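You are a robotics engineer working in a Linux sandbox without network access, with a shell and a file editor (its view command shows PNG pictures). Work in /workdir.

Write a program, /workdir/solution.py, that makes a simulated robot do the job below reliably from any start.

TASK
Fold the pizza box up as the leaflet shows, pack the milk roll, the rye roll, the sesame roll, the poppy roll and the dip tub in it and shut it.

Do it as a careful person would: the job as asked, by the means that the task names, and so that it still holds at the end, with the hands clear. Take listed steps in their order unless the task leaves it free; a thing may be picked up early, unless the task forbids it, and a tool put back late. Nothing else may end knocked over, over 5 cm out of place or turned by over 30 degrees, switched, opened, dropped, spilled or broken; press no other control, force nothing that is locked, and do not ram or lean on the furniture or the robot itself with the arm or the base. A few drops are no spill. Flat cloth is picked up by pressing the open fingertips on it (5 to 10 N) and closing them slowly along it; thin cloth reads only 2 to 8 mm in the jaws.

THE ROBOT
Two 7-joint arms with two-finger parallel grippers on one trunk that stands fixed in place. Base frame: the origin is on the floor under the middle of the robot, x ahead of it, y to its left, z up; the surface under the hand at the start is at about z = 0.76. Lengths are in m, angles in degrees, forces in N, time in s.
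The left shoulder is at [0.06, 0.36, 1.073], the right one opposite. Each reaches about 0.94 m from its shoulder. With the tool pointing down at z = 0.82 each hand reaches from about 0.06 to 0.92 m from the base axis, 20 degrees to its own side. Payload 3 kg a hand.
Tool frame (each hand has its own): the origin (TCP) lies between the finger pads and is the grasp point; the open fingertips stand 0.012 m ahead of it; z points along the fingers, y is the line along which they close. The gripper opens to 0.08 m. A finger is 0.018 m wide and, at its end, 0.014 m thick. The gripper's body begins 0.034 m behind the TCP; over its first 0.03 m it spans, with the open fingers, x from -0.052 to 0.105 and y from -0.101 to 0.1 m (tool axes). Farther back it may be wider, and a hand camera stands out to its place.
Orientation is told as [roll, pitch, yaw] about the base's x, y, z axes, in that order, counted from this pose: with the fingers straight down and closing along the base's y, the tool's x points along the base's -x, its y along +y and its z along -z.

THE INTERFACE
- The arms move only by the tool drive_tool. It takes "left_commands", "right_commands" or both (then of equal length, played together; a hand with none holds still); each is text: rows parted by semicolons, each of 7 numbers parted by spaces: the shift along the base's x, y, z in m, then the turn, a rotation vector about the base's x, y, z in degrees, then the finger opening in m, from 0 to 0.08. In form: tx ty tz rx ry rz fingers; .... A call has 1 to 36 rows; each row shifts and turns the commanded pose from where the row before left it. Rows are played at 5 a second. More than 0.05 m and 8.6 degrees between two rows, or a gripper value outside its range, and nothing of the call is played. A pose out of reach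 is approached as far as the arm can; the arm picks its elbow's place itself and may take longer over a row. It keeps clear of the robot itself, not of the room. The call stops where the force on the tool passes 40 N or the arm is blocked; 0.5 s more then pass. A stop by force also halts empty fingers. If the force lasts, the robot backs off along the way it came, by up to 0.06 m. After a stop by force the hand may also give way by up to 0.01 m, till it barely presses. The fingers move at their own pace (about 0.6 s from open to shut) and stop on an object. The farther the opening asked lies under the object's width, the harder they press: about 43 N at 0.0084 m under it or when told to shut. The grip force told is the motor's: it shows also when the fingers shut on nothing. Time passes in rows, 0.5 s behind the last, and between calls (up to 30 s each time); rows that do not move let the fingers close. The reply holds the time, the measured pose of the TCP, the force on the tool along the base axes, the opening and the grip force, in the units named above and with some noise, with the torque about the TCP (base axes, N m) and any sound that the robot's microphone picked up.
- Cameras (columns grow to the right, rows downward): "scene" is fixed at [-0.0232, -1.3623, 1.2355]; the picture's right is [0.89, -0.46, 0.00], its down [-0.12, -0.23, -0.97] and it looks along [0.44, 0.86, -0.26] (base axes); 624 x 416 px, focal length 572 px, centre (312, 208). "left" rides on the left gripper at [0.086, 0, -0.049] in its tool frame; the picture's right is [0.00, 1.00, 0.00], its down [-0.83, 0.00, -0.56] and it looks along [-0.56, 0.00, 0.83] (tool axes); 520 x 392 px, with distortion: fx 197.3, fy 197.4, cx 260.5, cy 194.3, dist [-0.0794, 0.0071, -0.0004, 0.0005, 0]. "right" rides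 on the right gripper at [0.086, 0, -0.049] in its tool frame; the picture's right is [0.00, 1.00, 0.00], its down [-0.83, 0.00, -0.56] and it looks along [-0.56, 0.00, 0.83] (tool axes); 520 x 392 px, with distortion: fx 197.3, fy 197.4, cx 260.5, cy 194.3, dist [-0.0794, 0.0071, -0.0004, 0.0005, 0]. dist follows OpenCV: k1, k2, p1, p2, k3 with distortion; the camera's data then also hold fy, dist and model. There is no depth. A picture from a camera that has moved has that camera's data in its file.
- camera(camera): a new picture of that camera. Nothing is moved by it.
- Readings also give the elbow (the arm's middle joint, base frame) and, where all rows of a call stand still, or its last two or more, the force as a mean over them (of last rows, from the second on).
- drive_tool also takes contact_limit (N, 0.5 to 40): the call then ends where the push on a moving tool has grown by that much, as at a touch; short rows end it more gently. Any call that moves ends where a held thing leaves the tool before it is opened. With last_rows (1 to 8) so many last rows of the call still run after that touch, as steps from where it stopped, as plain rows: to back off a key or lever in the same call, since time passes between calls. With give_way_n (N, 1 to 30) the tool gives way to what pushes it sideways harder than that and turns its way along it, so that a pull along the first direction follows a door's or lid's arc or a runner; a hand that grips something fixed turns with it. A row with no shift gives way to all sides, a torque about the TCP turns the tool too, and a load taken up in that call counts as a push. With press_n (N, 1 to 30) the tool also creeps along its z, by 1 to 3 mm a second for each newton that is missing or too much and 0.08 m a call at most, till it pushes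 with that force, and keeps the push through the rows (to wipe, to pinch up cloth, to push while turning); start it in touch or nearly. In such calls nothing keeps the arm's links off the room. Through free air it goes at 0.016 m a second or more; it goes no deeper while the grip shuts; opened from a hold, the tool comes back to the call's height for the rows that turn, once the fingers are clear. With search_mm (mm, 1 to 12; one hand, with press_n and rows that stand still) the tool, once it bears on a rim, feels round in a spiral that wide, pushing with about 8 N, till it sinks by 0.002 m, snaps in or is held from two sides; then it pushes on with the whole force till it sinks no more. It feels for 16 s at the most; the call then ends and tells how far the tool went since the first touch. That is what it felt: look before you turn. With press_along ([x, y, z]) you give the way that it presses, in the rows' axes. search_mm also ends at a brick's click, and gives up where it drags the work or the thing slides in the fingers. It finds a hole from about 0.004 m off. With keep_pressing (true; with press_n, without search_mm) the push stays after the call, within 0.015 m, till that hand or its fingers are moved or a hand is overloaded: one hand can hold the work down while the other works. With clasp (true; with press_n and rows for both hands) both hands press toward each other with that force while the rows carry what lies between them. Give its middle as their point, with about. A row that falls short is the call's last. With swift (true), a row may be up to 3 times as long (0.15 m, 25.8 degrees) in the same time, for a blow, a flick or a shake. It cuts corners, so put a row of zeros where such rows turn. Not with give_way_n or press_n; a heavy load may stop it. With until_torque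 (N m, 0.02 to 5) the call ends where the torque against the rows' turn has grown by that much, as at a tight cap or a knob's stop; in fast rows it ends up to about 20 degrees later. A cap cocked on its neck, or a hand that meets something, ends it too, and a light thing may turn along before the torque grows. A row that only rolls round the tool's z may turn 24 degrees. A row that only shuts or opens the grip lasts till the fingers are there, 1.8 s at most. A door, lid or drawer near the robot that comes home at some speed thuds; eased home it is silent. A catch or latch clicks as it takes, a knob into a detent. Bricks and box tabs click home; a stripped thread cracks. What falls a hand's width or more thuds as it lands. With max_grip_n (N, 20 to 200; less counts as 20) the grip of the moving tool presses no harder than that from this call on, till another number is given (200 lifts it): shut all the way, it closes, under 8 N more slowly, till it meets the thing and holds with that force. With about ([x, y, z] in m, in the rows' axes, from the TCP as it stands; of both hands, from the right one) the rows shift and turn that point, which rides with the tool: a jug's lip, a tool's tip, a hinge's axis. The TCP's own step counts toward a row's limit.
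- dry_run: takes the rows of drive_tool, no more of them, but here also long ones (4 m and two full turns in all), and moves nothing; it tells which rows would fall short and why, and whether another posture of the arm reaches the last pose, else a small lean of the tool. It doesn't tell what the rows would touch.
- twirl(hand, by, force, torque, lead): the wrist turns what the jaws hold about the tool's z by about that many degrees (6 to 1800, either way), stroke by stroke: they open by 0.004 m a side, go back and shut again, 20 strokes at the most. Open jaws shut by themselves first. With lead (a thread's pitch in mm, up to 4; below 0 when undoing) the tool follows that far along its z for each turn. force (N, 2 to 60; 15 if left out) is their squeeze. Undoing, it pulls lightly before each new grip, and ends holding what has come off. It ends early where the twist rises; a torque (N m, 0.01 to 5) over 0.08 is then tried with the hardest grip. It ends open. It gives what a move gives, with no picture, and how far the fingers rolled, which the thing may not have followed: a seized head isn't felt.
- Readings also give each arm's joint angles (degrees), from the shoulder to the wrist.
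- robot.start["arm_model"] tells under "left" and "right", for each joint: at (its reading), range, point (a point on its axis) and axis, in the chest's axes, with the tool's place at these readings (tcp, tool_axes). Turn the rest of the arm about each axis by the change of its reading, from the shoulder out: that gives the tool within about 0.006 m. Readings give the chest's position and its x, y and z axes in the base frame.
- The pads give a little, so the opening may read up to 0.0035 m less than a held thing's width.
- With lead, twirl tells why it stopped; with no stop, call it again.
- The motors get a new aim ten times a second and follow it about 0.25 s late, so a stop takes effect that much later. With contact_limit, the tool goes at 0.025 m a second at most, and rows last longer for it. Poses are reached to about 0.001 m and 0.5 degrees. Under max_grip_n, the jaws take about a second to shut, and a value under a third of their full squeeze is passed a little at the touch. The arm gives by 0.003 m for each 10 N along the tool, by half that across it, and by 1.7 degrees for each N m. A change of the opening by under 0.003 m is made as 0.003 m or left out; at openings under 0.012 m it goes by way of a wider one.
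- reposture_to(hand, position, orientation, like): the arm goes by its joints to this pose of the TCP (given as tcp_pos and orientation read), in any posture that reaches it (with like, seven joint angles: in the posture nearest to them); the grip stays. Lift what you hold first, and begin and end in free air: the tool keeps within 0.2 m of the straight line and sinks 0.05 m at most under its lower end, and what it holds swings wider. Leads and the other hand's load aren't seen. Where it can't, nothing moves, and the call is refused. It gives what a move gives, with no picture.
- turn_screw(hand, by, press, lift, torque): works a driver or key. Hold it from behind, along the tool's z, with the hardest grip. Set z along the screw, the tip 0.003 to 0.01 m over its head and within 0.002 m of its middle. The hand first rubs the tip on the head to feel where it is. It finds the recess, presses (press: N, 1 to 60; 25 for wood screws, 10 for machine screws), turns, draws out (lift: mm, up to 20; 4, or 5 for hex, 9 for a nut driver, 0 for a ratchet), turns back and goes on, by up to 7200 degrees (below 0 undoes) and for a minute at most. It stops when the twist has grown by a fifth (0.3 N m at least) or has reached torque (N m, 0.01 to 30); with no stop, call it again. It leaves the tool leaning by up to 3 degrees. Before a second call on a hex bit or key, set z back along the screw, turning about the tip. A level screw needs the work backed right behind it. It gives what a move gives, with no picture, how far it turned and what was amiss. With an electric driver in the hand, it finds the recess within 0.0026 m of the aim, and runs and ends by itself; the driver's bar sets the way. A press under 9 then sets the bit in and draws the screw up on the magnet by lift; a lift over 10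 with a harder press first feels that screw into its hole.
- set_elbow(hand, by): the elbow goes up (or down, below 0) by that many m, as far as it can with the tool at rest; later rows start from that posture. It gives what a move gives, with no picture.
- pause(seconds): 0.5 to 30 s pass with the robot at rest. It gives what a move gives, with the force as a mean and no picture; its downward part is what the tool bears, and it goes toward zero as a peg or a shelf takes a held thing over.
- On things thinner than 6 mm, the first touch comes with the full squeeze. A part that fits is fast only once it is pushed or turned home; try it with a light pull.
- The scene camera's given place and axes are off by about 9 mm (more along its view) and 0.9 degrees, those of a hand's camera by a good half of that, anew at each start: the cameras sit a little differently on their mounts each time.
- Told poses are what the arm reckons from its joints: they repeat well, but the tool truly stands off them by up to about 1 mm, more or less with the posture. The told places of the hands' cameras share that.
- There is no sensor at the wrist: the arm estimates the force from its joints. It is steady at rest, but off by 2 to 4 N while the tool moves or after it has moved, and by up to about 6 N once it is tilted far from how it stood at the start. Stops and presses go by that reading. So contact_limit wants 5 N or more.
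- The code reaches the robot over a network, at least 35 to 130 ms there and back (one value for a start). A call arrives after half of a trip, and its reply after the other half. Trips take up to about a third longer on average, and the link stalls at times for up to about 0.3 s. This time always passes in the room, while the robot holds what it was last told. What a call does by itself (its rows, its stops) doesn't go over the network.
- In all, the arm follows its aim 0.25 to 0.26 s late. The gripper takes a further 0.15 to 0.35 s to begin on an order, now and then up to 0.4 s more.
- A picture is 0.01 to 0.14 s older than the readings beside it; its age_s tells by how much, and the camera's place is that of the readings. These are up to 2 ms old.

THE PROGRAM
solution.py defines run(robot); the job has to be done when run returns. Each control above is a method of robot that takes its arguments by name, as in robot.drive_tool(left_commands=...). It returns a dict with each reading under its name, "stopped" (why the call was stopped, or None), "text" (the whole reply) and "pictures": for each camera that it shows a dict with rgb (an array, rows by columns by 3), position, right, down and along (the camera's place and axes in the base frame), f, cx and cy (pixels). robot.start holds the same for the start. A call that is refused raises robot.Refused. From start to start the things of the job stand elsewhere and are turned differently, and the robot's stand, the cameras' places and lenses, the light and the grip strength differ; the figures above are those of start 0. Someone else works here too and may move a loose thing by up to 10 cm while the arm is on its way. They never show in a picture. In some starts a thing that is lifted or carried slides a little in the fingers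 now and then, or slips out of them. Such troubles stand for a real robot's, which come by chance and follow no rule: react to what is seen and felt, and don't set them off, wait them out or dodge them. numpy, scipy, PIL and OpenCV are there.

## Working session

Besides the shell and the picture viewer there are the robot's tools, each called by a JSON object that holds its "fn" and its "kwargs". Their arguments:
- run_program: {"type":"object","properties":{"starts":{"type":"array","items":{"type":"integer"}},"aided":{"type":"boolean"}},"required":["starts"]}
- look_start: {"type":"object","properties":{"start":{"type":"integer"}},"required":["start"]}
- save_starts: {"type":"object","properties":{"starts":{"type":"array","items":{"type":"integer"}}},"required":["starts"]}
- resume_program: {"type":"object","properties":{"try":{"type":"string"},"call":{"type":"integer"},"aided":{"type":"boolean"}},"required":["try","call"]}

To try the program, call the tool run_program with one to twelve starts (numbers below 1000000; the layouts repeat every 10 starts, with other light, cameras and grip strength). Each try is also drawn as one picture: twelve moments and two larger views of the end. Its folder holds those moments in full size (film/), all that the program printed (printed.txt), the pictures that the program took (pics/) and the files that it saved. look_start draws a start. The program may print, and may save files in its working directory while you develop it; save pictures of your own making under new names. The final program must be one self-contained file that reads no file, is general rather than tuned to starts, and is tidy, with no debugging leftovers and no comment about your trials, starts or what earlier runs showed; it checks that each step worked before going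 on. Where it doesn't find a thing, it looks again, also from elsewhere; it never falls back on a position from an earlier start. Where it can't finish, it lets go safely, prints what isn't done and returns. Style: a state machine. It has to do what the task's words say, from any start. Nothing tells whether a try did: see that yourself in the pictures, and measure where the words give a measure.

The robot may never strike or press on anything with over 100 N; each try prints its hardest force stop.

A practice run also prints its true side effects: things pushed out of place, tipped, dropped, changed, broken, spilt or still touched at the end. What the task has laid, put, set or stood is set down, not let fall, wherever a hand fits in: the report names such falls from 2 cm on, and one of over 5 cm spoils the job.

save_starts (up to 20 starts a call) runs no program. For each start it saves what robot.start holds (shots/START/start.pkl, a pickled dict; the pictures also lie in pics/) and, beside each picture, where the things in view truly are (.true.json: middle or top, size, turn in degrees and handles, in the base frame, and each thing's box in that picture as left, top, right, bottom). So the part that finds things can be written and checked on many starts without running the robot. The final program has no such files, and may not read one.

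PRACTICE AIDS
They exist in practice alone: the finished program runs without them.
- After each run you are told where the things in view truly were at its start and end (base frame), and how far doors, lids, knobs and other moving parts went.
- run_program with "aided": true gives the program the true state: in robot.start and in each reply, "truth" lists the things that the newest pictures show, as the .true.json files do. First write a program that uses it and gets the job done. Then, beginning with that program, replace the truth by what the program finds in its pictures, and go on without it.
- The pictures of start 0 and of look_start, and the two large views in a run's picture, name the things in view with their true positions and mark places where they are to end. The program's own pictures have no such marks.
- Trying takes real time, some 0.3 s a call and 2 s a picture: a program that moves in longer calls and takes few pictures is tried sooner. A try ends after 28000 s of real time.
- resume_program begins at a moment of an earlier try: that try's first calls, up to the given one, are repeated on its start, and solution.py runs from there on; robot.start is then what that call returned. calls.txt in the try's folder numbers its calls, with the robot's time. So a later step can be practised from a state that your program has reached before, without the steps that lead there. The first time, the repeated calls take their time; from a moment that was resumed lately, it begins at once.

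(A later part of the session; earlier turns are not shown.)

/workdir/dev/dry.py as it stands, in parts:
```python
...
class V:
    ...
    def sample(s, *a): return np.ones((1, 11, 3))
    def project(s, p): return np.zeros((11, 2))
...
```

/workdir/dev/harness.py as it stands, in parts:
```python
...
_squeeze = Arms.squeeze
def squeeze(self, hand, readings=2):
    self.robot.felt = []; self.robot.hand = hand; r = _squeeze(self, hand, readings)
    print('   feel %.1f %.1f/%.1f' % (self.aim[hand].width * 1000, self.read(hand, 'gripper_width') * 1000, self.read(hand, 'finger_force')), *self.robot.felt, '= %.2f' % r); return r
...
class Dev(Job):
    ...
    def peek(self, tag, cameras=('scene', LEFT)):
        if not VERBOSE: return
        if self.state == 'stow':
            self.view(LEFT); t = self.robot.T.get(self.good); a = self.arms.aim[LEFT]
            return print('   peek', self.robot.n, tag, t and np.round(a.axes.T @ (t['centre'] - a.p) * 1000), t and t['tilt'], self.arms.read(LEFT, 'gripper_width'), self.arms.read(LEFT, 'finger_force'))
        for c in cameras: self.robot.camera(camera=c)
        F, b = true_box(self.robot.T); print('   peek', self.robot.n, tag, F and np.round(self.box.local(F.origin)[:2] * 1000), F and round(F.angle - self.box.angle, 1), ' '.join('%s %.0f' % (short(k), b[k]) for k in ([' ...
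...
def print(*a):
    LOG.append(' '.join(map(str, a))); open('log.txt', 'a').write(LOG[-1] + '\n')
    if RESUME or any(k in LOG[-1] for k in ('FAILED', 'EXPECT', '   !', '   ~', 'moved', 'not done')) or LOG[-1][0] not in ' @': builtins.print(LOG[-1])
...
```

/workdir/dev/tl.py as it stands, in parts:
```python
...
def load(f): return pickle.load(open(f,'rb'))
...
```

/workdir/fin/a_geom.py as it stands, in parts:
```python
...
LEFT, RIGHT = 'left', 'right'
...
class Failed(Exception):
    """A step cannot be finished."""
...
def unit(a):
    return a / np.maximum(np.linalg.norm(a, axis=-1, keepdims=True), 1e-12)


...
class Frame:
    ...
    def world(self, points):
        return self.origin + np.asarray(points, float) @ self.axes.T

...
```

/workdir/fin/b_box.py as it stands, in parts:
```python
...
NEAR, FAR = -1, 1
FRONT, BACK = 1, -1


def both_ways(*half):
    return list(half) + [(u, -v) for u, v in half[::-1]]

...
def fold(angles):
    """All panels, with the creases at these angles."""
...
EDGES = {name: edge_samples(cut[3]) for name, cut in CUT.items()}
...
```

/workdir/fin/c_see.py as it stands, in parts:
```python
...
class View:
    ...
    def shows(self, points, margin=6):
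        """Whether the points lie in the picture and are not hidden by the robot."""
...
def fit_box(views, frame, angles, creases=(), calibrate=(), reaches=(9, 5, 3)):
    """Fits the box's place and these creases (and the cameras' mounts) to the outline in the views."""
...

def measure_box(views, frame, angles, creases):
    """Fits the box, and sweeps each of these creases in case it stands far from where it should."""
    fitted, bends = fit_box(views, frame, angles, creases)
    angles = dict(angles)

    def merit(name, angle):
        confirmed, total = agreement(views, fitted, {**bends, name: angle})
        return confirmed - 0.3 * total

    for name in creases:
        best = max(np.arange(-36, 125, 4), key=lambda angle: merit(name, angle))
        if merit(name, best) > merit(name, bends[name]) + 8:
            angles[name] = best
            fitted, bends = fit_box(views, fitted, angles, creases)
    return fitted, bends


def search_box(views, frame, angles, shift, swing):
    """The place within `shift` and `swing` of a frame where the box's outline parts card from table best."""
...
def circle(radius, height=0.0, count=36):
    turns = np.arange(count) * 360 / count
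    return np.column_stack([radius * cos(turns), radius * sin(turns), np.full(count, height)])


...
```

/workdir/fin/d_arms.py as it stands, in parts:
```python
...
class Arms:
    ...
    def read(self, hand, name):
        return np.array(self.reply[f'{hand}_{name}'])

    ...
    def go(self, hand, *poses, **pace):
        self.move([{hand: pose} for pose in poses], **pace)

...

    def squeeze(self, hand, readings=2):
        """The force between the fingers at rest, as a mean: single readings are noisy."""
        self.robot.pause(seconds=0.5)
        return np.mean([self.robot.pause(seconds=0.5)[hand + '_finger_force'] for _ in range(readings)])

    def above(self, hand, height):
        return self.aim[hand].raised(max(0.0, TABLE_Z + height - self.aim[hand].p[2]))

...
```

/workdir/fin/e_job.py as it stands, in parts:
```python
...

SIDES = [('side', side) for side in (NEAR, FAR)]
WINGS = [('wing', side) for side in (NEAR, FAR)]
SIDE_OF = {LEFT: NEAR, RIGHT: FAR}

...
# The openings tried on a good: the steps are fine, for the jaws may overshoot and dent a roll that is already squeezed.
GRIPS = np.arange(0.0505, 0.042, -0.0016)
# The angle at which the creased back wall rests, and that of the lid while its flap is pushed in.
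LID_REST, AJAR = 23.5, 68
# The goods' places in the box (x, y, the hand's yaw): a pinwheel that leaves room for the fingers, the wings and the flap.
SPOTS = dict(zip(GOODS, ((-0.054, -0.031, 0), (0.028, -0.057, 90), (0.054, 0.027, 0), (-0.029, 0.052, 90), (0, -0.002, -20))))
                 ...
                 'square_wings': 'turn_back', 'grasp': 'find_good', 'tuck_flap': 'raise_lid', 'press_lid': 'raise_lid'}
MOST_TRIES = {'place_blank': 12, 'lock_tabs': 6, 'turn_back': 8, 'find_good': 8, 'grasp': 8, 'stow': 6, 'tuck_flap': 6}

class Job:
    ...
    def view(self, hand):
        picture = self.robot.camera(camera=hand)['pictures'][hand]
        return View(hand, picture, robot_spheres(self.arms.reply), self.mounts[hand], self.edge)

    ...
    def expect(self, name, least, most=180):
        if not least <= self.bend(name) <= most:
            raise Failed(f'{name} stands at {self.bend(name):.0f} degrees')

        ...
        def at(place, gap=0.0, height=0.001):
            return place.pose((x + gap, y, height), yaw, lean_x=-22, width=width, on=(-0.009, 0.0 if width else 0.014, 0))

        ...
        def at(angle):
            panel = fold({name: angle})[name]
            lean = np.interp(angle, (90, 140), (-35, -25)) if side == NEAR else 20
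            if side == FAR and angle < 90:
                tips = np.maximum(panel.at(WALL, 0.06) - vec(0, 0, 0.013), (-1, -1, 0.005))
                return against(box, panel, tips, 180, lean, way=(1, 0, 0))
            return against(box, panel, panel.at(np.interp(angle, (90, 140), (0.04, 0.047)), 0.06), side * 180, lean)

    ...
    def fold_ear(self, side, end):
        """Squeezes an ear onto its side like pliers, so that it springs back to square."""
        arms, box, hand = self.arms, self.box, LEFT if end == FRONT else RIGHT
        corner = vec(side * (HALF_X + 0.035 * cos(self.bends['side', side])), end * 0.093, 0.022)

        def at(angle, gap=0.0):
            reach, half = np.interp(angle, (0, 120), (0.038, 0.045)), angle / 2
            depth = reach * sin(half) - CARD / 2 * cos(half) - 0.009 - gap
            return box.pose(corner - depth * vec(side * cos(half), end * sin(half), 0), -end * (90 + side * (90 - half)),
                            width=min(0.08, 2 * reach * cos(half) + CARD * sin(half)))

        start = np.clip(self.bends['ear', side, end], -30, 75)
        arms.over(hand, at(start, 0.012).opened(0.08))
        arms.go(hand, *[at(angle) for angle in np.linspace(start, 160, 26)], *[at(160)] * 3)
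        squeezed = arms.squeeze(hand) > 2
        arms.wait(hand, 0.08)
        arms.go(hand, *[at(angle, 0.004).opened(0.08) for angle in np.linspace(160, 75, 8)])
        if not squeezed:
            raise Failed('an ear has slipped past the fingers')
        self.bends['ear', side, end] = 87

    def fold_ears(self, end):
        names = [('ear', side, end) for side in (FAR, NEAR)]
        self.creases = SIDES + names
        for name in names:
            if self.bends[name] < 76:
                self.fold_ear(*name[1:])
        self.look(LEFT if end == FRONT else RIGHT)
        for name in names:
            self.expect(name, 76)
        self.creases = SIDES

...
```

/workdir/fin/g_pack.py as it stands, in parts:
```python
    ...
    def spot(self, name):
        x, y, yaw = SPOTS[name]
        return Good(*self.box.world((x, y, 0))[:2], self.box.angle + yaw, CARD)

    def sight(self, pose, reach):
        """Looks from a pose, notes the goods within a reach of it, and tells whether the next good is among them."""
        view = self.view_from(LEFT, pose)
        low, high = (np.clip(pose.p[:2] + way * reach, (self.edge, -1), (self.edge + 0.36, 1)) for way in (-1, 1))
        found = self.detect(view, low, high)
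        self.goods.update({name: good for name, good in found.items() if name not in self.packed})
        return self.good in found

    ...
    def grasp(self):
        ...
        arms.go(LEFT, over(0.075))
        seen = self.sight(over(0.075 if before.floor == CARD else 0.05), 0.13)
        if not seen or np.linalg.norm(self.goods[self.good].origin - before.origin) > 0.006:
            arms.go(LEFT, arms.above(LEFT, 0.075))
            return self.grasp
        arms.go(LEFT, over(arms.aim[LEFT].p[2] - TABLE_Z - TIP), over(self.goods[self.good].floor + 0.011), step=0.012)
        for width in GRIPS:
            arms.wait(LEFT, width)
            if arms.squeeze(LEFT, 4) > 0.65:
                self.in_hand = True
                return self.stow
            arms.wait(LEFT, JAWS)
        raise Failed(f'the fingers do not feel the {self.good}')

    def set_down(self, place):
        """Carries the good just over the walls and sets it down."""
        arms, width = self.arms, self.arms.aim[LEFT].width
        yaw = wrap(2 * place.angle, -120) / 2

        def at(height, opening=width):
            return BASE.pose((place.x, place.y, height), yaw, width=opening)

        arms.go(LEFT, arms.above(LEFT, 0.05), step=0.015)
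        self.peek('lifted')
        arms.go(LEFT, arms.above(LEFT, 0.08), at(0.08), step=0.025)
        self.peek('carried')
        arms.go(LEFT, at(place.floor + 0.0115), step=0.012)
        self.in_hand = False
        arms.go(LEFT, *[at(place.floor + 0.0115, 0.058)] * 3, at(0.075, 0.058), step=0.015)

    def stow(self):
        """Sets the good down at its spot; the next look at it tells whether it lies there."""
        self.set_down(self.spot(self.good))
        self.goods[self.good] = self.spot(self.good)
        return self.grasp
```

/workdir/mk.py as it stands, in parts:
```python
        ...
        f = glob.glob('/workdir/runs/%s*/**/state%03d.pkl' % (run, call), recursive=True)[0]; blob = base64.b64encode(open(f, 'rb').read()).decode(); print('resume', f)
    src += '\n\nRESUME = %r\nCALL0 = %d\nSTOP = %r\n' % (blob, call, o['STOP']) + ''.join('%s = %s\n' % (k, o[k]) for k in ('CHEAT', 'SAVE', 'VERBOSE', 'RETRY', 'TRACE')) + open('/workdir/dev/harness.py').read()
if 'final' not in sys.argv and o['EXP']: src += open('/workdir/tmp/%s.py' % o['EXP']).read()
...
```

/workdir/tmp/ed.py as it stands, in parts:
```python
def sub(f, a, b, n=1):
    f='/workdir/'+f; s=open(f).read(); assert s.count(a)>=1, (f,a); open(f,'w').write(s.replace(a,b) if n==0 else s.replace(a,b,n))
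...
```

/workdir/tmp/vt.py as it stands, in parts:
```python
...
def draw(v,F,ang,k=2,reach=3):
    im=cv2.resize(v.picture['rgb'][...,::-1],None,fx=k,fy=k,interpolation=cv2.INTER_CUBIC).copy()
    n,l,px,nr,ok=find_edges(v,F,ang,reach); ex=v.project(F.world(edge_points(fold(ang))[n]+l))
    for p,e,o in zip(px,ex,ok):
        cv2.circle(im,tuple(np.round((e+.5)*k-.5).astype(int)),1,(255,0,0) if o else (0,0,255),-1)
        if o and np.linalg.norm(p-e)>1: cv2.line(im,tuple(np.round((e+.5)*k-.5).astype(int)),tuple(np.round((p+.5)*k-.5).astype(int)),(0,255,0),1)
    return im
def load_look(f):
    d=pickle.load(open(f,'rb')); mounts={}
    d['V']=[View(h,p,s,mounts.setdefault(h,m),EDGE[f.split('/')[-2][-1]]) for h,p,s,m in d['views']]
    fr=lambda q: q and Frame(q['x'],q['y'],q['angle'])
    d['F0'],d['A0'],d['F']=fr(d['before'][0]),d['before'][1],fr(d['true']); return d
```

View /workdir/tmp/v.png

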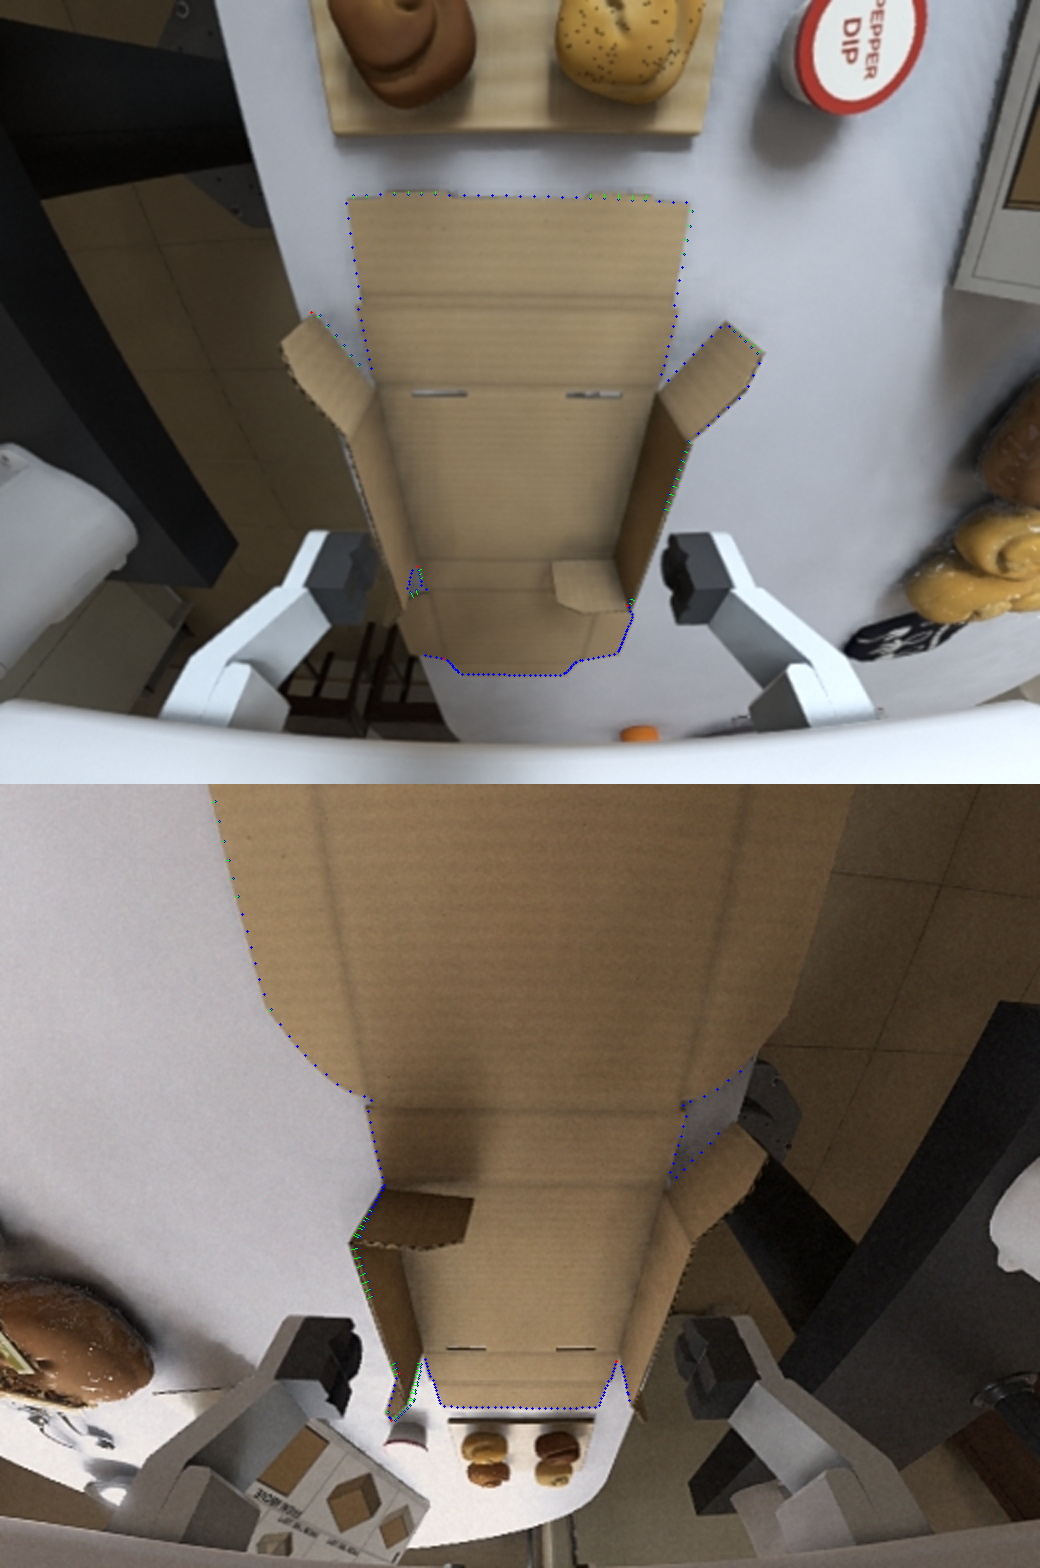

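```bash
cd /workdir; cat > tmp/v11.py <<'E'
exec(open('/workdir/tmp/vt.py').read())
def rim_contrast(view, frame, angles, name):
    panel = fold(angles)[name]; rows = EDGES[name]
    rows = rows[(rows[:, 0] > 0.008) & (np.abs(rows[:, 1]) > 0.012)]
    points = frame.world(panel.at(rows[:, 0], rows[:, 1]))
    along = frame.axes @ (np.outer(panel.u, -rows[:, 3]) + np.outer(panel.v, rows[:, 2]))
    px = view.project(points); t = unit(view.project(points + 0.001 * along.T) - px); n = t[:, ::-1] * (1, -1)
    line = px[:, None] + np.arange(-4, 4.1, 1)[:, None] * n[:, None]
    light = np.log(np.mean([view.sample(view.rgb, line + s * t[:, None]) for s in (-1.5, 0, 1.5)], 0)[..., 0])
    c = np.abs(light[:, 2:] - light[:, :-2]).max(1)
    return np.tanh(c / 0.15) * view.shows(points)
import re
files=sorted(glob.glob('/workdir/runs/0[5-7]*/look*.pkl'))
for f in files:
    d=pickle.load(open(f,'rb'))
    if d['state'] not in ('back_ears','front_ears') or not any(isinstance(c,tuple) and c[0]=='ear' for c in d['creases']): continue
    d=load_look(f)
    F,A=measure_box(d['V'],d['F0'],d['A0'],[c for c in d['creases'] if c[0]!='ear'])
    out=[]
    for name in d['creases']:
        if name[0]!='ear': continue
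        angs=np.arange(-40,125,3); sc=np.array([np.mean([rim_contrast(v,F,{**A,name:a},name).mean() for v in d['V']]) for a in angs])
        b=angs[sc.argmax()]; other=sc[np.abs(angs-b)>20]
        out.append('%s true %s got %d (%.2f, 2nd %.2f@%d)'%(name[1:],d['bends'].get(name),b,sc.max(),other.max(),angs[np.abs(angs-b)>20][other.argmax()]))
    print(f.split('/')[-2],f[-7:-4],[v.hand[0] for v in d['V']],*out,sep='  ')
E
python tmp/v11.py
```

```text
051_start0  113  ['r']  (1, -1) true 86.7 got 86 (0.99, 2nd 0.79@29)  (-1, -1) true 86.4 got 83 (0.90, 2nd 0.76@-13)
051_start0  138  ['l']  (1, 1) true 85.1 got 83 (1.00, 2nd 0.55@104)  (-1, 1) true 85.7 got 83 (0.97, 2nd 0.56@104)
051_start1  116  ['r']  (1, -1) true 86.1 got 83 (0.94, 2nd 0.73@35)  (-1, -1) true 87.0 got 86 (0.97, 2nd 0.71@38)
051_start1  139  ['l']  (1, 1) true 86.9 got 83 (1.00, 2nd 0.46@104)  (-1, 1) true 84.5 got 80 (0.98, 2nd 0.60@47)
051_start2  117  ['r']  (1, -1) true 87.8 got 83 (0.83, 2nd 0.65@32)  (-1, -1) true 87.3 got 86 (0.90, 2nd 0.67@41)
051_start2  141  ['l']  (1, 1) true 87.8 got 86 (0.81, 2nd 0.45@35)  (-1, 1) true 89.8 got 89 (0.66, 2nd 0.58@-40)
051_start5  117  ['r']  (1, -1) true 90.5 got 86 (0.81, 2nd 0.68@32)  (-1, -1) true 86.4 got 86 (0.82, 2nd 0.75@5)
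051_start5  142  ['l']  (1, 1) true 86.4 got 86 (0.92, 2nd 0.40@41)  (-1, 1) true 95.9 got 47 (0.47, 2nd 0.28@101)
056_start0  116  ['r']  (1, -1) true 86.5 got 86 (0.99, 2nd 0.78@29)  (-1, -1) true 85.3 got 83 (0.92, 2nd 0.76@-10)
056_start0  140  ['l']  (1, 1) true 85.9 got 86 (1.00, 2nd 0.55@107)  (-1, 1) true 88.4 got 86 (0.97, 2nd 0.58@107)
056_start6  124  ['r']  (1, -1) true 85.7 got 86 (0.98, 2nd 0.77@32)  (-1, -1) true 85.3 got 83 (0.95, 2nd 0.65@32)
056_start6  147  ['l']  (1, 1) true 86.5 got 86 (1.00, 2nd 0.40@110)  (-1, 1) true 85.7 got 83 (0.96, 2nd 0.58@44)
056_start9  124  ['r']  (1, -1) true 86.0 got 86 (0.93, 2nd 0.77@29)  (-1, -1) true 85.6 got 86 (0.80, 2nd 0.53@2)
056_start9  149  ['l']  (1, 1) true 88.1 got 89 (1.00, 2nd 0.46@110)  (-1, 1) true 86.1 got 86 (0.92, 2nd 0.57@23)
071_start1  130  ['r']  (1, -1) true 86.3 got 83 (0.97, 2nd 0.70@29)  (-1, -1) true 86.3 got 83 (0.97, 2nd 0.70@41)
071_start1  153  ['l']  (1, 1) true 86.2 got 86 (1.00, 2nd 0.45@107)  (-1, 1) true 87.9 got 86 (0.98, 2nd 0.60@44)
071_start2  120  ['r']  (1, -1) true 87.2 got 83 (0.81, 2nd 0.67@29)  (-1, -1) true 86.0 got 83 (0.87, 2nd 0.66@38)
071_start2  143  ['l']  (1, 1) true 86.9 got 83 (0.83, 2nd 0.48@41)  (-1, 1) true 87.2 got 86 (0.91, 2nd 0.53@41)
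071_start4  122  ['r']  (1, -1) true None got 86 (0.98, 2nd 0.80@47)  (-1, -1) true 3.8 got 8 (0.98, 2nd 0.46@-19)
071_start4  147  ['l']  (1, 1) true 86.4 got 86 (1.00, 2nd 0.73@107)  (-1, 1) true 85.3 got 86 (0.95, 2nd 0.56@107)
071_start5  114  ['r']  (1, -1) true 86.5 got 83 (0.79, 2nd 0.67@29)  (-1, -1) true 86.2 got 89 (0.84, 2nd 0.73@8)
071_start5  138  ['l']  (1, 1) true 85.3 got 83 (0.94, 2nd 0.43@38)  (-1, 1) true 85.4 got 83 (0.96, 2nd 0.44@122)
072_start4  189  ['r']  (1, -1) true 86.6 got 92 (0.99, 2nd 0.76@32)  (-1, -1) true 87.8 got 86 (0.95, 2nd 0.80@-19)
073_start4  130  ['l', 'r']  (1, -1) true 93.7 got 101 (0.92, 2nd 0.62@80)  (-1, -1) true -30.3 got -25 (0.90, 2nd 0.39@-4)
073_start4  152  ['l', 'r']  (1, -1) true 96.3 got 98 (0.94, 2nd 0.54@77)  (-1, -1) true -30.2 got -25 (0.94, 2nd 0.36@20)
073_start4  174  ['l', 'r']  (1, -1) true 96.4 got 98 (0.92, 2nd 0.56@77)  (-1, -1) true -30.2 got -25 (0.91, 2nd 0.37@20)
```

```bash
cd /workdir; cat > tmp/v10.py <<'E'
exec(open('/workdir/tmp/vt.py').read())
ims=[]
for f in ('051_start5/look142','051_start2/look141'):
    d=load_look('/workdir/runs/%s.pkl'%f)
    A={**d['A0'],**d['bends']}
    F,B=measure_box(d['V'],d['F0'],d['A0'],[c for c in d['creases'] if c[0]!='ear'])
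    print(A,vars(F),vars(d['F']),B)
    v=d['V'][0]; im=draw(v,F,B)
    for s in (-1,1):
        p=fold({**B,('ear',s,1):A['ear',s,1]})['ear',s,1]; r=EDGES['ear',s,1]
        for e in v.project(F.world(p.at(r[:,0],r[:,1]))): cv2.circle(im,tuple(np.round((e+.5)*2-.5).astype(int)),1,(0,255,255),-1)
    ims.append(im[200:700])
cv2.imwrite('/workdir/tmp/v.png',np.vstack(ims))
E
python tmp/v10.py
```

```text
{('side', 1): np.float64(90.73047317731653), ('side', -1): np.float64(2.9570074055462925), ('ear', -1, 1): 95.9, ('ear', -1, -1): 86.2, ('ear', 1, 1): 86.4, ('ear', 1, -1): 90.5, 'back wall': -0.1, 'lid': 0.2, ('wing', 1): 1.1, ('wing', -1): -0.0, 'wall top': 0.3} {'x': np.float64(0.5404064734887016), 'y': np.float64(-0.18776393580365658), 'angle': np.float64(1.8337020823494146), 'origin': array([ 0.54040647, -0.18776394,  0.76      ]), 'axes': array([[ 0.99948791, -0.03199868,  0.        ],
       [ 0.03199868,  0.99948791,  0.        ],
       [ 0.        ,  0.        ,  1.        ]])} {'x': np.float64(0.5388160992841043), 'y': np.float64(-0.1862793925963286), 'angle': 2.0, 'origin': array([ 0.5388161 , -0.18627939,  0.76      ]), 'axes': array([[ 0.99939083, -0.0348995 ,  0.        ],
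       [ 0.0348995 ,  0.99939083,  0.        ],
       [ 0.        ,  0.        ,  1.        ]])} {('side', 1): np.float64(84.96969387967103), ('side', -1): np.float64(2.9570074055462925), ('ear', -1, 1): 87, ('ear', -1, -1): np.float64(87.0), ('ear', 1, 1): 87, ('ear', 1, -1): np.float64(87.0)}
{('side', 1): np.float64(89.29528687729658), ('side', -1): np.float64(65.20847956173176), ('ear', -1, 1): 89.8, ('ear', -1, -1): 87.1, ('ear', 1, 1): 87.8, ('ear', 1, -1): 87.7, 'back wall': -0.1, 'lid': 0.2, ('wing', 1): 1.1, ('wing', -1): 0.0, 'wall top': 0.2} {'x': np.float64(0.39748524803909874), 'y': np.float64(-0.1801240852715738), 'angle': np.float64(0.8821118013456718), 'origin': array([ 0.39748525, -0.18012409,  0.76      ]), 'axes': array([[ 0.99988149, -0.01539515,  0.        ],
       [ 0.01539515,  0.99988149,  0.        ],
       [ 0.        ,  0.        ,  1.        ]])} {'x': np.float64(0.3966579213894011), 'y': np.float64(-0.18125734870870414), 'angle': 1.0, 'origin': array([ 0.39665792, -0.18125735,  0.76      ]), 'axes': array([[ 0.9998477 , -0.01745241,  0.        ],
       [ 0.01745241,  0.9998477 ,  0.        ],
       [ 0.        ,  0.        ,  1.        ]])} {('side', 1): np.float64(84.53343238917854), ('side', -1): np.float64(65.20847956173176), ('ear', -1, 1): 87, ('ear', -1, -1): np.float64(87.0), ('ear', 1, 1): 87, ('ear', 1, -1): np.float64(87.0)}
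```

View /workdir/tmp/v.png

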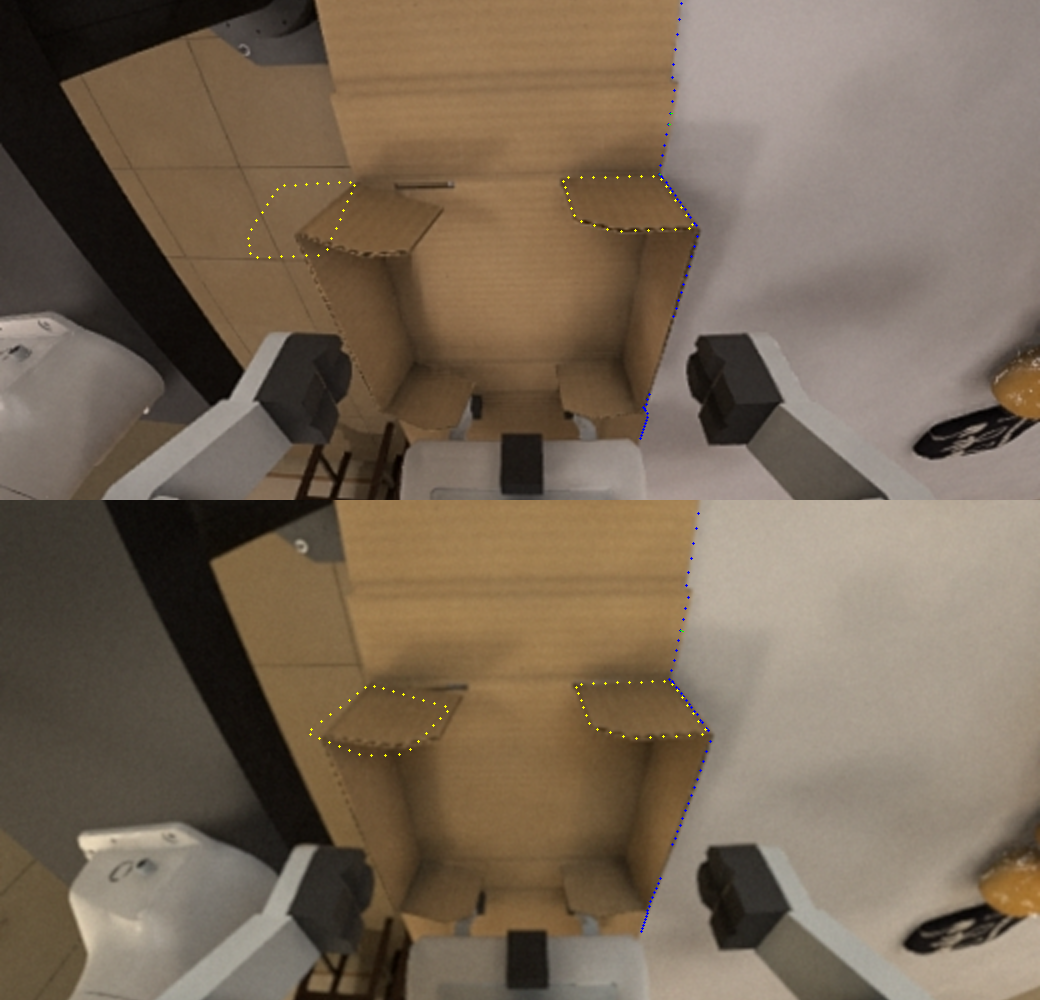

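```bash
cd /workdir; cat > tmp/e.py <<'E'
exec(open('/workdir/tmp/ed.py').read())
sub('fin/c_see.py','''            fitted, bends = fit_box(views, fitted, angles, creases)
    return fitted, bends
''','''            fitted, bends = fit_box(views, fitted, angles, creases)
    for name in set(creases) & set(EARS):
        bends[name] = max(np.arange(-40, 125, 3), key=lambda angle: rim_contrast(views, fitted, {**bends, name: angle}, name))
    return fitted, bends
''')
sub('fin/c_see.py','''def measure_box(''','''def rim_contrast(views, frame, angles, name):
    """How clearly light and shade part along an ear's free edges: a folded ear has only card behind it."""
    panel, rows = fold(angles)[name], EDGES[name]
    u, v, out_u, out_v = rows[(rows[:, 0] > 0.008) & (np.abs(rows[:, 1]) > 0.012)].T
    points, ahead = frame.world(panel.at(u, v)), frame.world(panel.at(u - 0.001 * out_v, v + 0.001 * out_u))
    total = 0.0
    for view in views:
        pixels = view.project(points)
        tangents = unit(view.project(ahead) - pixels)[:, None]
        line = pixels[:, None] + np.arange(-4, 5)[:, None] * tangents[..., ::-1] * (1, -1)
        light = np.log(sum(view.sample(view.rgb, line + side * tangents)[..., 0] for side in (-1.5, 0, 1.5)))
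        total += np.tanh(np.abs(light[:, 2:] - light[:, :-2]).max(1) / 0.15) @ view.shows(points)
    return total


def measure_box(''')
sub('fin/b_box.py','''FRONT, BACK = 1, -1
''','''FRONT, BACK = 1, -1
SIDES = [('side', side) for side in (NEAR, FAR)]
WINGS = [('wing', side) for side in (NEAR, FAR)]
EARS = [('ear', side, end) for side in (FAR, NEAR) for end in (FRONT, BACK)]
''')
sub('fin/e_job.py','''SIDES = [('side', side) for side in (NEAR, FAR)]
WINGS = [('wing', side) for side in (NEAR, FAR)]
''','')
sub('fin/e_job.py','''        squeezed = arms.squeeze(hand) > 2
''','')
sub('fin/e_job.py','''        if not squeezed:
            raise Failed('an ear has slipped past the fingers')
''','')
sub('fin/e_job.py','''        names = [('ear', side, end) for side in (FAR, NEAR)]
''','''        names = [name for name in EARS if name[2] == end]
''')
sub('fin/e_job.py','''self.bends[name] < 76''','''self.bends[name] < 73''')
sub('fin/e_job.py','''self.expect(name, 76)''','''self.expect(name, 73)''')
sub('fin/e_job.py','''start = np.clip(self.bends['ear', side, end], -30, 75)''','''start = np.clip(self.bends['ear', side, end] - 4, -30, 70)''')
E
python tmp/e.py; python dev/dry.py 04 | tail; python mk.py RESUME=071_start4@97 STOP=find_good RETRY=1 VERBOSE=0
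```

```text
== layout 0
inner_wall   | gap=-3(hand/hand inner_wall+27)
lock_tabs    | gap=7(hand/hand look+8<lock_tabs+21)
time 705.3000000000156
== layout 4
inner_wall   | gap=-3(hand/hand inner_wall+27)
lock_tabs    | gap=7(hand/hand look+8<lock_tabs+21)
time 717.9000000000163
resume /workdir/runs/071_start4/state097.pkl
```

{"fn": "resume_program", "kwargs": {"try": "071_start4", "call": 97, "aided": true}}

```text
start 4: the program ran to its end; ended at 550 s after 158 calls; force stops 0; side effects: none; picture: runs/074_start4/film.png
truly, at the start (base frame, m): pizza box middle [0.563, -0.32, 0.761], turned -164.0 degrees; milk roll middle [0.487, 0.072, 0.782], turned -90.0 degrees; pizza box inside top [0.564, -0.322, 0.763], turned -164.0 degrees; rye roll middle [0.487, -0.012, 0.781], turned -65.0 degrees; sesame roll middle [0.573, 0.072, 0.781], turned -40.0 degrees; poppy roll middle [0.573, -0.012, 0.781], turned -15.0 degrees; dip tub middle [0.666, -0.011, 0.773], turned -77.0 degrees; pizza box leaflet middle [0.83, 0.11, 0.893], turned -75.0 degrees; pizza box right side middle [0.449, -0.352, 0.761], turned to 0.0 degrees (shut 90.0, open 0.0); bread board middle [0.53, 0.03, 0.764], turned -90.0 degrees; pizza box right front ear middle [0.417, -0.234, 0.761], turned to -0.0 degrees (shut 90.0, open 0.0); pizza box right back ear middle [0.483, -0.47, 0.761], turned to 0.0 degrees (shut 90.0, open 0.0); pizza box front wall middle [0.53, -0.201, 0.761], turned to -0.0 degrees (shut 90.0, open 0.0); pizza box back wall middle [0.596, -0.439, 0.761], turned to -0.0 degrees (shut 90.0, open 0.0); pizza box wall top middle [0.522, -0.172, 0.761], turned to -0.0 degrees (shut 90.0, open 0.0); pizza box inner wall middle [0.514, -0.144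, 0.761], turned to 0.0 degrees (shut 90.0, open 0.0)
truly, at the end (base frame, m): pizza box middle [0.516, -0.206, 0.761], turned -180.0 degrees; milk roll middle [0.487, 0.072, 0.782], turned -90.0 degrees; pizza box inside top [0.516, -0.208, 0.763], turned -180.0 degrees; rye roll middle [0.487, -0.012, 0.781], turned -65.0 degrees; sesame roll middle [0.573, 0.072, 0.781], turned -40.0 degrees; poppy roll middle [0.573, -0.012, 0.781], turned -15.0 degrees; dip tub middle [0.666, -0.011, 0.773], turned -77.0 degrees; pizza box lid flap middle [0.517, -0.529, 0.869], turned to 49.2 degrees (shut 90.0, open 0.0); pizza box lid middle [0.516, -0.437, 0.815], turned to -2.5 degrees (shut 90.0, open 0.0); pizza box right lid wing middle [0.431, -0.433, 0.836], turned to 93.2 degrees (shut 90.0, open 0.0); pizza box left lid wing middle [0.603, -0.432, 0.836], turned to 92.5 degrees (shut 90.0, open 0.0); pizza box wall top middle [0.516, -0.112, 0.815], turned to 87.1 degrees (shut 90.0, open 0.0); pizza box inner wall middle [0.516, -0.116, 0.789], turned to 92.1 degrees (shut 90.0, open 0.0); pizza box front wall middle [0.516, -0.109, 0.788], turned to 89.5 degrees (shut 90.0, open 0.0); pizza box left side middle [0.608, -0.206, 0.788], turned to 90.2 degrees (shut 90.0, open 0.0); pizza box right side middle [0.425, -0.206, 0.788], turned to 89.9 degrees (shut 90.0, open 0.0)
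truly, parts that move: pizza box right side turns from 90 (shut) to 0 (open) degrees: 0 at the start, 0 to 91.4 on the way, 89.9 at the end; pizza box right front ear turns from 90 (shut) to 0 (open) degrees: -0 at the start, -26.6 to 162.9 on the way, 89.6 at the end; pizza box right back ear turns from 90 (shut) to 0 (open) degrees: 0 at the start, -30.3 to 164.4 on the way, 86.5 at the end; pizza box front wall turns from 90 (shut) to 0 (open) degrees: -0 at the start, -0.1 to 90.5 on the way, 89.5 at the end; pizza box back wall turns from 90 (shut) to 0 (open) degrees: -0 at the start, -0.1 to 25.5 on the way, 23.5 at the end; pizza box wall top turns from 90 (shut) to 0 (open) degrees: -0 at the start, -0 to 97.1 on the way, 87.1 at the end; pizza box inner wall turns from 90 (shut) to 0 (open) degrees: 0 at the start, 0 to 115 on the way, 92.1 at the end; pizza box left front ear turns from 90 (shut) to 0 (open) degrees: -32.4 at the start, -32.4 to 163.1 on the way, 89.6 at the end
@97 back_ears
   look 108 (0.530 -0.284 0.0) err 0.6 0.0 0.0 330/361 | sn 89/? sf 90/?
   look 125 (0.533 -0.285 0.2) err 0.9 0.2 0.1 148/156 | sn 82/84 sf 85/85 efB 86/88 enB 83/87
@125 front_ears
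   look 136 (0.450 -0.284 0.2) err 1.1 -0.3 0.0 219/231 | sn 82/? sf 91/?
   look 150 (0.451 -0.284 0.0) err 0.2 -0.5 0.4 64/68 | sn 82/? sf 84/? efF 89/87 enF 89/87
@150 square_sides
   look 160 (0.451 -0.284 0.2) err 0.2 -0.5 0.0 192/199 | sn 90/? sf 91/?
@160 front_wall
   look 172 (0.453 -0.283 -0.8) err 1.3 0.1 0.5 77/78 | fw 41/?
@172 inner_wall
@177 lock_tabs
   look 197 (0.453 -0.284 -0.8) err 1.4 -0.2 0.0 206/208 | 
@197 back_wall
   look 205 (0.643 -0.204 -89.8) err 0.8 0.8 0.8 157/158 | 
@212 flap
@219 wings
@232 square_wings
   ! 237 square_wings stopped in row 8 (left hand): the held thing left the tool; the commanded pose is now the 
@239 turn_back
   look 244 (0.605 -0.198 -89.3) err 0.2 1.3 -0.0 261/320 | bw 24/24
   look 255 (0.516 -0.206 0.0) err 0.9 -0.3 -0.1 273/321 | bw 22/? flap 53/49 wn 99/93 wf 93/92
@255 find_good
```

```bash
cd /workdir; for s in 1 2 5; do echo == $s; sed -n '/find_good/,/raise_lid/p' runs/071_start$s/log.txt | grep -v '^@.*\(find_good\|stow\)' | cut -c1-130; done
```

```text
== 1
@279 grasp
   see 281 milk roll [0. 0.] yaw 0 floor 0.008/0.008 
   see 284 milk roll [2. 1.] yaw 0 floor 0.008/0.008 
   feel 0.0505 0.0508 0.0 False
   feel 0.048900000000000006 0.0488 0.5 False
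   - 300 grasp stopped in row 3 (left hand): the held thing left the tool; the commanded pose is now the 
   feel 0.04730000000000001 0.0469 0.7 True
   peek 308 lifted [-1.  0.  9.] 0 0.0469 0.8
   peek 310 carried [0. 0. 8.] 0 0.0469 1.2
@312 grasp
   see 314 milk roll [1. 1.] yaw 0 floor 0.003/0.003 lies [ 1. -1.] tilt 0
@315 grasp
   see 317 rye roll [1. 1.] yaw -3 floor 0.008/0.008 
   see 320 rye roll [-0.  1.] yaw 1 floor 0.008/0.008 
   feel 0.0505 0.0515 6.2 True
   peek 329 lifted [ 1.  1. 10.] 0 0.0515 5.7
   peek 331 carried [-0. -1. 10.] 1 0.0515 5.7
@333 grasp
   see 335 rye roll [ 1. -0.] yaw -3 floor 0.003/0.003 lies [-1. -0.] tilt 0
@336 grasp
   see 338 sesame roll [0. 1.] yaw 2 floor 0.008/0.008 
   see 341 sesame roll [0. 1.] yaw -1 floor 0.008/0.008 
   feel 0.0505 0.0502 0.0 False
   feel 0.048900000000000006 0.0492 0.6 False
   - 357 grasp stopped in row 3 (left hand): the held thing left the tool; the commanded pose is now the 
   feel 0.04730000000000001 0.0475 1.4 False
   - 365 grasp stopped in row 4 (left hand): the held thing left the tool; the commanded pose is now the 
   feel 0.04570000000000001 0.0455 1.0 True
   peek 373 lifted [ 0. -0. 11.] 0 0.0455 1.5
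   peek 375 carried [-1. -1. 10.] 0 0.0455 1.6
@377 grasp
   see 379 sesame roll [1. 1.] yaw -1 floor 0.003/0.003 lies [ 1. -1.] tilt 0
@380 grasp
   moved poppy roll [ 4. 55.] 0.008 hand z 0.12
   see 382 poppy roll [0. 1.] yaw 3 floor 0.008/0.008 
   see 385 poppy roll [-0.  2.] yaw -1 floor 0.008/0.008 
   feel 0.0505 0.0505 0.0 False
   feel 0.048900000000000006 0.0488 0.8 False
   feel 0.04730000000000001 0.0462 0.9 True
   peek 408 lifted [ 1. -1.  9.] 0 0.0462 1.0
   peek 410 carried [0. 1. 9.] 0 0.0462 1.8
@412 grasp
   see 414 poppy roll [1. 1.] yaw -1 floor 0.003/0.003 lies [1. 0.] tilt 0
@415 grasp
   see 417 dip tub [0. 1.] yaw -17 floor 0.000/0.000 
   see 420 dip tub [0. 1.] yaw -13 floor 0.000/0.000 
   feel 0.0505 0.0518 17.2 True
   peek 429 lifted [ 0. -1. 10.] 0 0.0518 17.0
   peek 431 carried [-0. -1. 10.] 0 0.0518 17.0
@433 grasp
   see 435 dip tub [2. 0.] yaw -1 floor 0.003/0.003 lies [-0. -1.] tilt 0
@435 raise_lid
== 2
@284 grasp
   see 286 milk roll [-0.  1.] yaw 4 floor 0.008/0.008 
   see 289 milk roll [1. 1.] yaw 4 floor 0.008/0.008 
   feel 0.0505 0.0501 0.1 False
   feel 0.048900000000000006 0.0501 0.2 False
   - 305 grasp stopped in row 4 (left hand): the held thing left the tool; the commanded pose is now the 
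   feel 0.04730000000000001 0.0473 1.0 True
   peek 313 lifted [-1.  0.  8.] 0 0.0473 0.9
   peek 315 carried [-1.  0.  9.] 0 0.0473 0.1
@317 grasp
   see 319 milk roll [0. 0.] yaw 0 floor 0.003/0.003 lies [2. 0.] tilt 0
@320 grasp
   see 322 rye roll [-0.  1.] yaw 2 floor 0.008/0.008 
   see 325 rye roll [-0.  2.] yaw -2 floor 0.008/0.008 
   feel 0.0505 0.0518 4.8 True
   peek 334 lifted [-0. -1. 10.] 1 0.0518 5.2
   peek 336 carried [1. 1. 9.] 1 0.0518 5.2
@338 grasp
   see 340 rye roll [0. 1.] yaw -2 floor 0.003/0.003 lies [ 1. -0.] tilt 0
@341 grasp
   see 343 sesame roll [-1.  1.] yaw 2 floor 0.008/0.008 
   see 346 sesame roll [-0.  1.] yaw -1 floor 0.008/0.008 
   feel 0.0505 0.051 0.0 False
   feel 0.048900000000000006 0.0498 0.0 False
   - 362 grasp stopped in row 4 (left hand): the held thing left the tool; the commanded pose is now the 
   feel 0.04730000000000001 0.0476 0.8 True
   peek 370 lifted [-1. -1. 10.] 0 0.0473 0.7
   peek 372 carried [-1. -1. 10.] 0 0.0473 0.3
@374 grasp
   see 376 sesame roll [-0.  2.] yaw 2 floor 0.003/0.003 lies [ 2. -0.] tilt 0
@377 grasp
   see 379 poppy roll [-0.  1.] yaw 0 floor 0.008/0.008 
   see 382 poppy roll [-1.  1.] yaw 0 floor 0.008/0.008 
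   feel 0.0505 0.0501 0.0 False
   feel 0.048900000000000006 0.0501 0.1 False
   - 398 grasp stopped in row 3 (left hand): the held thing left the tool; the commanded pose is now the 
   feel 0.04730000000000001 0.047 2.1 True
   peek 406 lifted [-2.  0. 29.] 0 0.0462 0.1
   peek 408 carried [156.  53.  71.] 0 0.0462 0.0
@410 grasp
   moved poppy roll [ 53. 156.] 0.008 hand z 0.125
   see 412 poppy roll None 
   see 415 poppy roll None 
   see 417 poppy roll [-0.  1.] yaw -3 floor 0.008/0.008 
@417 grasp
   see 419 poppy roll [-1.  1.] yaw 1 floor 0.008/0.008 
   see 422 poppy roll [-1.  1.] yaw -3 floor 0.008/0.008 
   feel 0.0505 0.0501 0.0 False
   feel 0.048900000000000006 0.0501 0.1 False
   - 438 grasp stopped in row 4 (left hand): the held thing left the tool; the commanded pose is now the 
   feel 0.04730000000000001 0.0473 0.6 False
   feel 0.04570000000000001 0.0459 1.0 True
   peek 453 lifted [-1.  1. 10.] 0 0.0459 0.8
   peek 455 carried [-1. -0.  9.] 0 0.0459 1.5
@457 grasp
   see 459 poppy roll [0. 1.] yaw -7 floor 0.003/0.003 lies [-0. -1.] tilt 0
@460 grasp
   see 462 dip tub [-0.  1.] yaw -12 floor 0.000/0.000 
   see 465 dip tub [-0.  1.] yaw -20 floor 0.000/0.000 
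   feel 0.0505 0.0521 17.8 True
   peek 474 lifted [-0. -0. 10.] 0 0.0521 17.6
   peek 476 carried [ 0. -1. 10.] 0 0.0521 17.6
@478 grasp
   see 480 dip tub [0. 0.] yaw 0 floor 0.003/0.003 lies [-0. -1.] tilt 0
@480 raise_lid
== 5
@245 grasp
   see 247 milk roll [ 0. -1.] yaw 1 floor 0.008/0.008 
   see 250 milk roll [ 1. -0.] yaw 1 floor 0.008/0.008 
   feel 0.0505 0.0499 0.1 False
   feel 0.048900000000000006 0.0499 0.2 False
   - 266 grasp stopped in row 4 (left hand): the held thing left the tool; the commanded pose is now the 
   feel 0.04730000000000001 0.0476 0.9 False
   - 274 grasp stopped in row 4 (left hand): the held thing left the tool; the commanded pose is now the 
   feel 0.04570000000000001 0.0456 1.3 True
   peek 282 lifted [ 2. -1.  9.] 0 0.0456 1.3
   peek 284 carried [2. 1. 9.] 1 0.0456 1.2
@286 grasp
   see 288 milk roll [ 0. -2.] yaw 5 floor 0.003/0.003 lies [-1.  1.] tilt 0
@289 grasp
   see 291 rye roll [-0. -1.] yaw 2 floor 0.008/0.008 
   see 294 rye roll [-0. -1.] yaw -2 floor 0.008/0.008 
   feel 0.0505 0.0515 6.0 True
   peek 303 lifted [ 0.  1. 10.] 1 0.0515 6.6
   peek 305 carried [ 2. -0. 10.] 1 0.0515 6.0
@307 grasp
   see 309 rye roll [ 1. -1.] yaw -3 floor 0.003/0.003 lies [-0.  2.] tilt 0
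@310 grasp
   see 312 sesame roll [-0. -0.] yaw -1 floor 0.008/0.008 
   see 315 sesame roll [ 0. -0.] yaw -4 floor 0.008/0.008 
   feel 0.0505 0.0499 0.0 False
   feel 0.048900000000000006 0.0491 0.6 True
   peek 331 lifted [ 1.  1. 29.] 0 0.0491 0.2
   peek 333 carried [ -4. 275.  71.] 0 0.0491 0.1
@335 grasp
   moved sesame roll [  3. 275.] 0.008 hand z 0.125
   see 337 sesame roll None 
   see 340 sesame roll None 
   see 342 sesame roll [-1. -1.] yaw 2 floor 0.008/0.008 
@342 grasp
   see 344 sesame roll [-0. -0.] yaw 6 floor 0.008/0.008 
   see 347 sesame roll [ 0. -0.] yaw -1 floor 0.008/0.008 
   feel 0.0505 0.0499 0.0 False
   feel 0.048900000000000006 0.0491 0.0 False
   - 363 grasp stopped in row 4 (left hand): the held thing left the tool; the commanded pose is now the 
   feel 0.04730000000000001 0.0476 1.3 True
   peek 371 lifted [-0. -1. 10.] 1 0.0472 0.8
   peek 373 carried [-0.  0. 11.] 2 0.0476 1.0
@375 grasp
   see 377 sesame roll [-0. -1.] yaw -2 floor 0.003/0.003 lies [0. 0.] tilt 0
@378 grasp
   see 380 poppy roll [ 0. -0.] yaw 1 floor 0.008/0.008 
   see 383 poppy roll [1. 0.] yaw -3 floor 0.008/0.008 
   feel 0.0505 0.0499 0.2 False
   feel 0.048900000000000006 0.0499 0.6 False
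   - 399 grasp stopped in row 4 (left hand): the held thing left the tool; the commanded pose is now the 
   feel 0.04730000000000001 0.0472 2.1 True
   peek 407 lifted [-0.  0. 29.] 0 0.0468 0.1
   peek 409 carried [165.  91.  71.] 0 0.0468 0.1
@411 grasp
   moved poppy roll [ 91. 165.] 0.008 hand z 0.125
   see 413 poppy roll None 
   see 416 poppy roll None 
   see 418 poppy roll [ 0. -0.] yaw -3 floor 0.008/0.008 
@418 grasp
   see 420 poppy roll [-0. -0.] yaw 1 floor 0.008/0.008 
   see 423 poppy roll [-0. -0.] yaw -3 floor 0.008/0.008 
   feel 0.0505 0.0507 0.1 False
   feel 0.048900000000000006 0.0488 0.5 False
   - 439 grasp stopped in row 4 (left hand): the held thing left the tool; the commanded pose is now the 
   feel 0.04730000000000001 0.0472 0.6 True
   peek 447 lifted [1. 0. 9.] 1 0.0472 0.9
   peek 449 carried [ 0. -1.  9.] 1 0.0472 0.8
@451 grasp
   see 453 poppy roll [-1. -1.] yaw -3 floor 0.003/0.003 lies [0. 0.] tilt 0
@454 grasp
   see 456 dip tub [ 0. -0.] yaw -12 floor 0.000/0.000 
   see 459 dip tub [1. 0.] yaw 11 floor 0.000/0.000 
   feel 0.0505 0.0515 20.4 True
   peek 468 lifted [ 1.  1. 11.] 0 0.0515 20.0
   peek 470 carried [ 1.  1. 10.] 0 0.0515 20.9
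@472 grasp
   see 474 dip tub [ 1. -1.] yaw -7 floor 0.003/0.003 lies [-2.  0.] tilt 0
@474 raise_lid
```

```bash
cd /workdir; cat > tmp/e.py <<'E'
exec(open('/workdir/tmp/ed.py').read())
sub('fin/g_pack.py','''        arms.go(LEFT, arms.above(LEFT, 0.05), step=0.015)
        self.peek('lifted')
        arms.go(LEFT, arms.above(LEFT, 0.08), at(0.08), step=0.025)
''','''        arms.go(LEFT, arms.above(LEFT, 0.08), at(0.08), step=0.025)
''')
sub('fin/g_pack.py','''        """Sets the good down at its spot; the next look at it tells whether it lies there."""
        self.set_down(self.spot(self.good))
''','''        """Lifts the good and, unless it has stayed behind, sets it down at its spot. The next look tells whether it lies there."""
        arms = self.arms
        arms.go(LEFT, arms.above(LEFT, 0.08), step=0.015)
        if self.sight(arms.aim[LEFT], 0.03) and arms.squeeze(LEFT, 4) < FELT:
            self.in_hand = False
            raise Failed(f'the {self.good} has slipped out of the fingers')
        self.set_down(self.spot(self.good))
''')
sub('fin/g_pack.py','arms.squeeze(LEFT, 4) > 0.65','arms.squeeze(LEFT, 4) > FELT')
sub('fin/e_job.py','''GRIPS = np.arange(0.0505, 0.042, -0.0016)
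''','''GRIPS = np.arange(0.0505, 0.042, -0.0016)
# The squeeze (N) from which the fingers count as holding a good.
FELT = 0.65
''')
sub('fin/g_pack.py','''            self.in_hand = False
            raise Failed(f'the {self.good} has slipped out of the fingers')
''','''            self.in_hand = False
            return self.grasp
''')
sub('fin/d_arms.py','def squeeze(self, hand, readings=2):','def squeeze(self, hand):')
sub('fin/d_arms.py','for _ in range(readings)','for _ in range(4)')
sub('fin/g_pack.py','squeeze(LEFT, 4)','squeeze(LEFT)',0)
sub('dev/harness.py','def squeeze(self, hand, readings=2):','def squeeze(self, hand):')
sub('dev/harness.py','_squeeze(self, hand, readings)','_squeeze(self, hand)')
sub('fin/e_job.py',"""'grasp': 8, 'stow': 6""","""'grasp': 12, 'stow': 6""")
E
python tmp/e.py; python dev/dry.py 04 | tail; python mk.py RETRY=1 VERBOSE=0
```

```text
== layout 0
inner_wall   | gap=-3(hand/hand inner_wall+27)
lock_tabs    | gap=7(hand/hand look+8<lock_tabs+21)
time 723.8000000000164
== layout 4
inner_wall   | gap=-3(hand/hand inner_wall+27)
lock_tabs    | gap=7(hand/hand look+8<lock_tabs+21)
time 736.4000000000171
```

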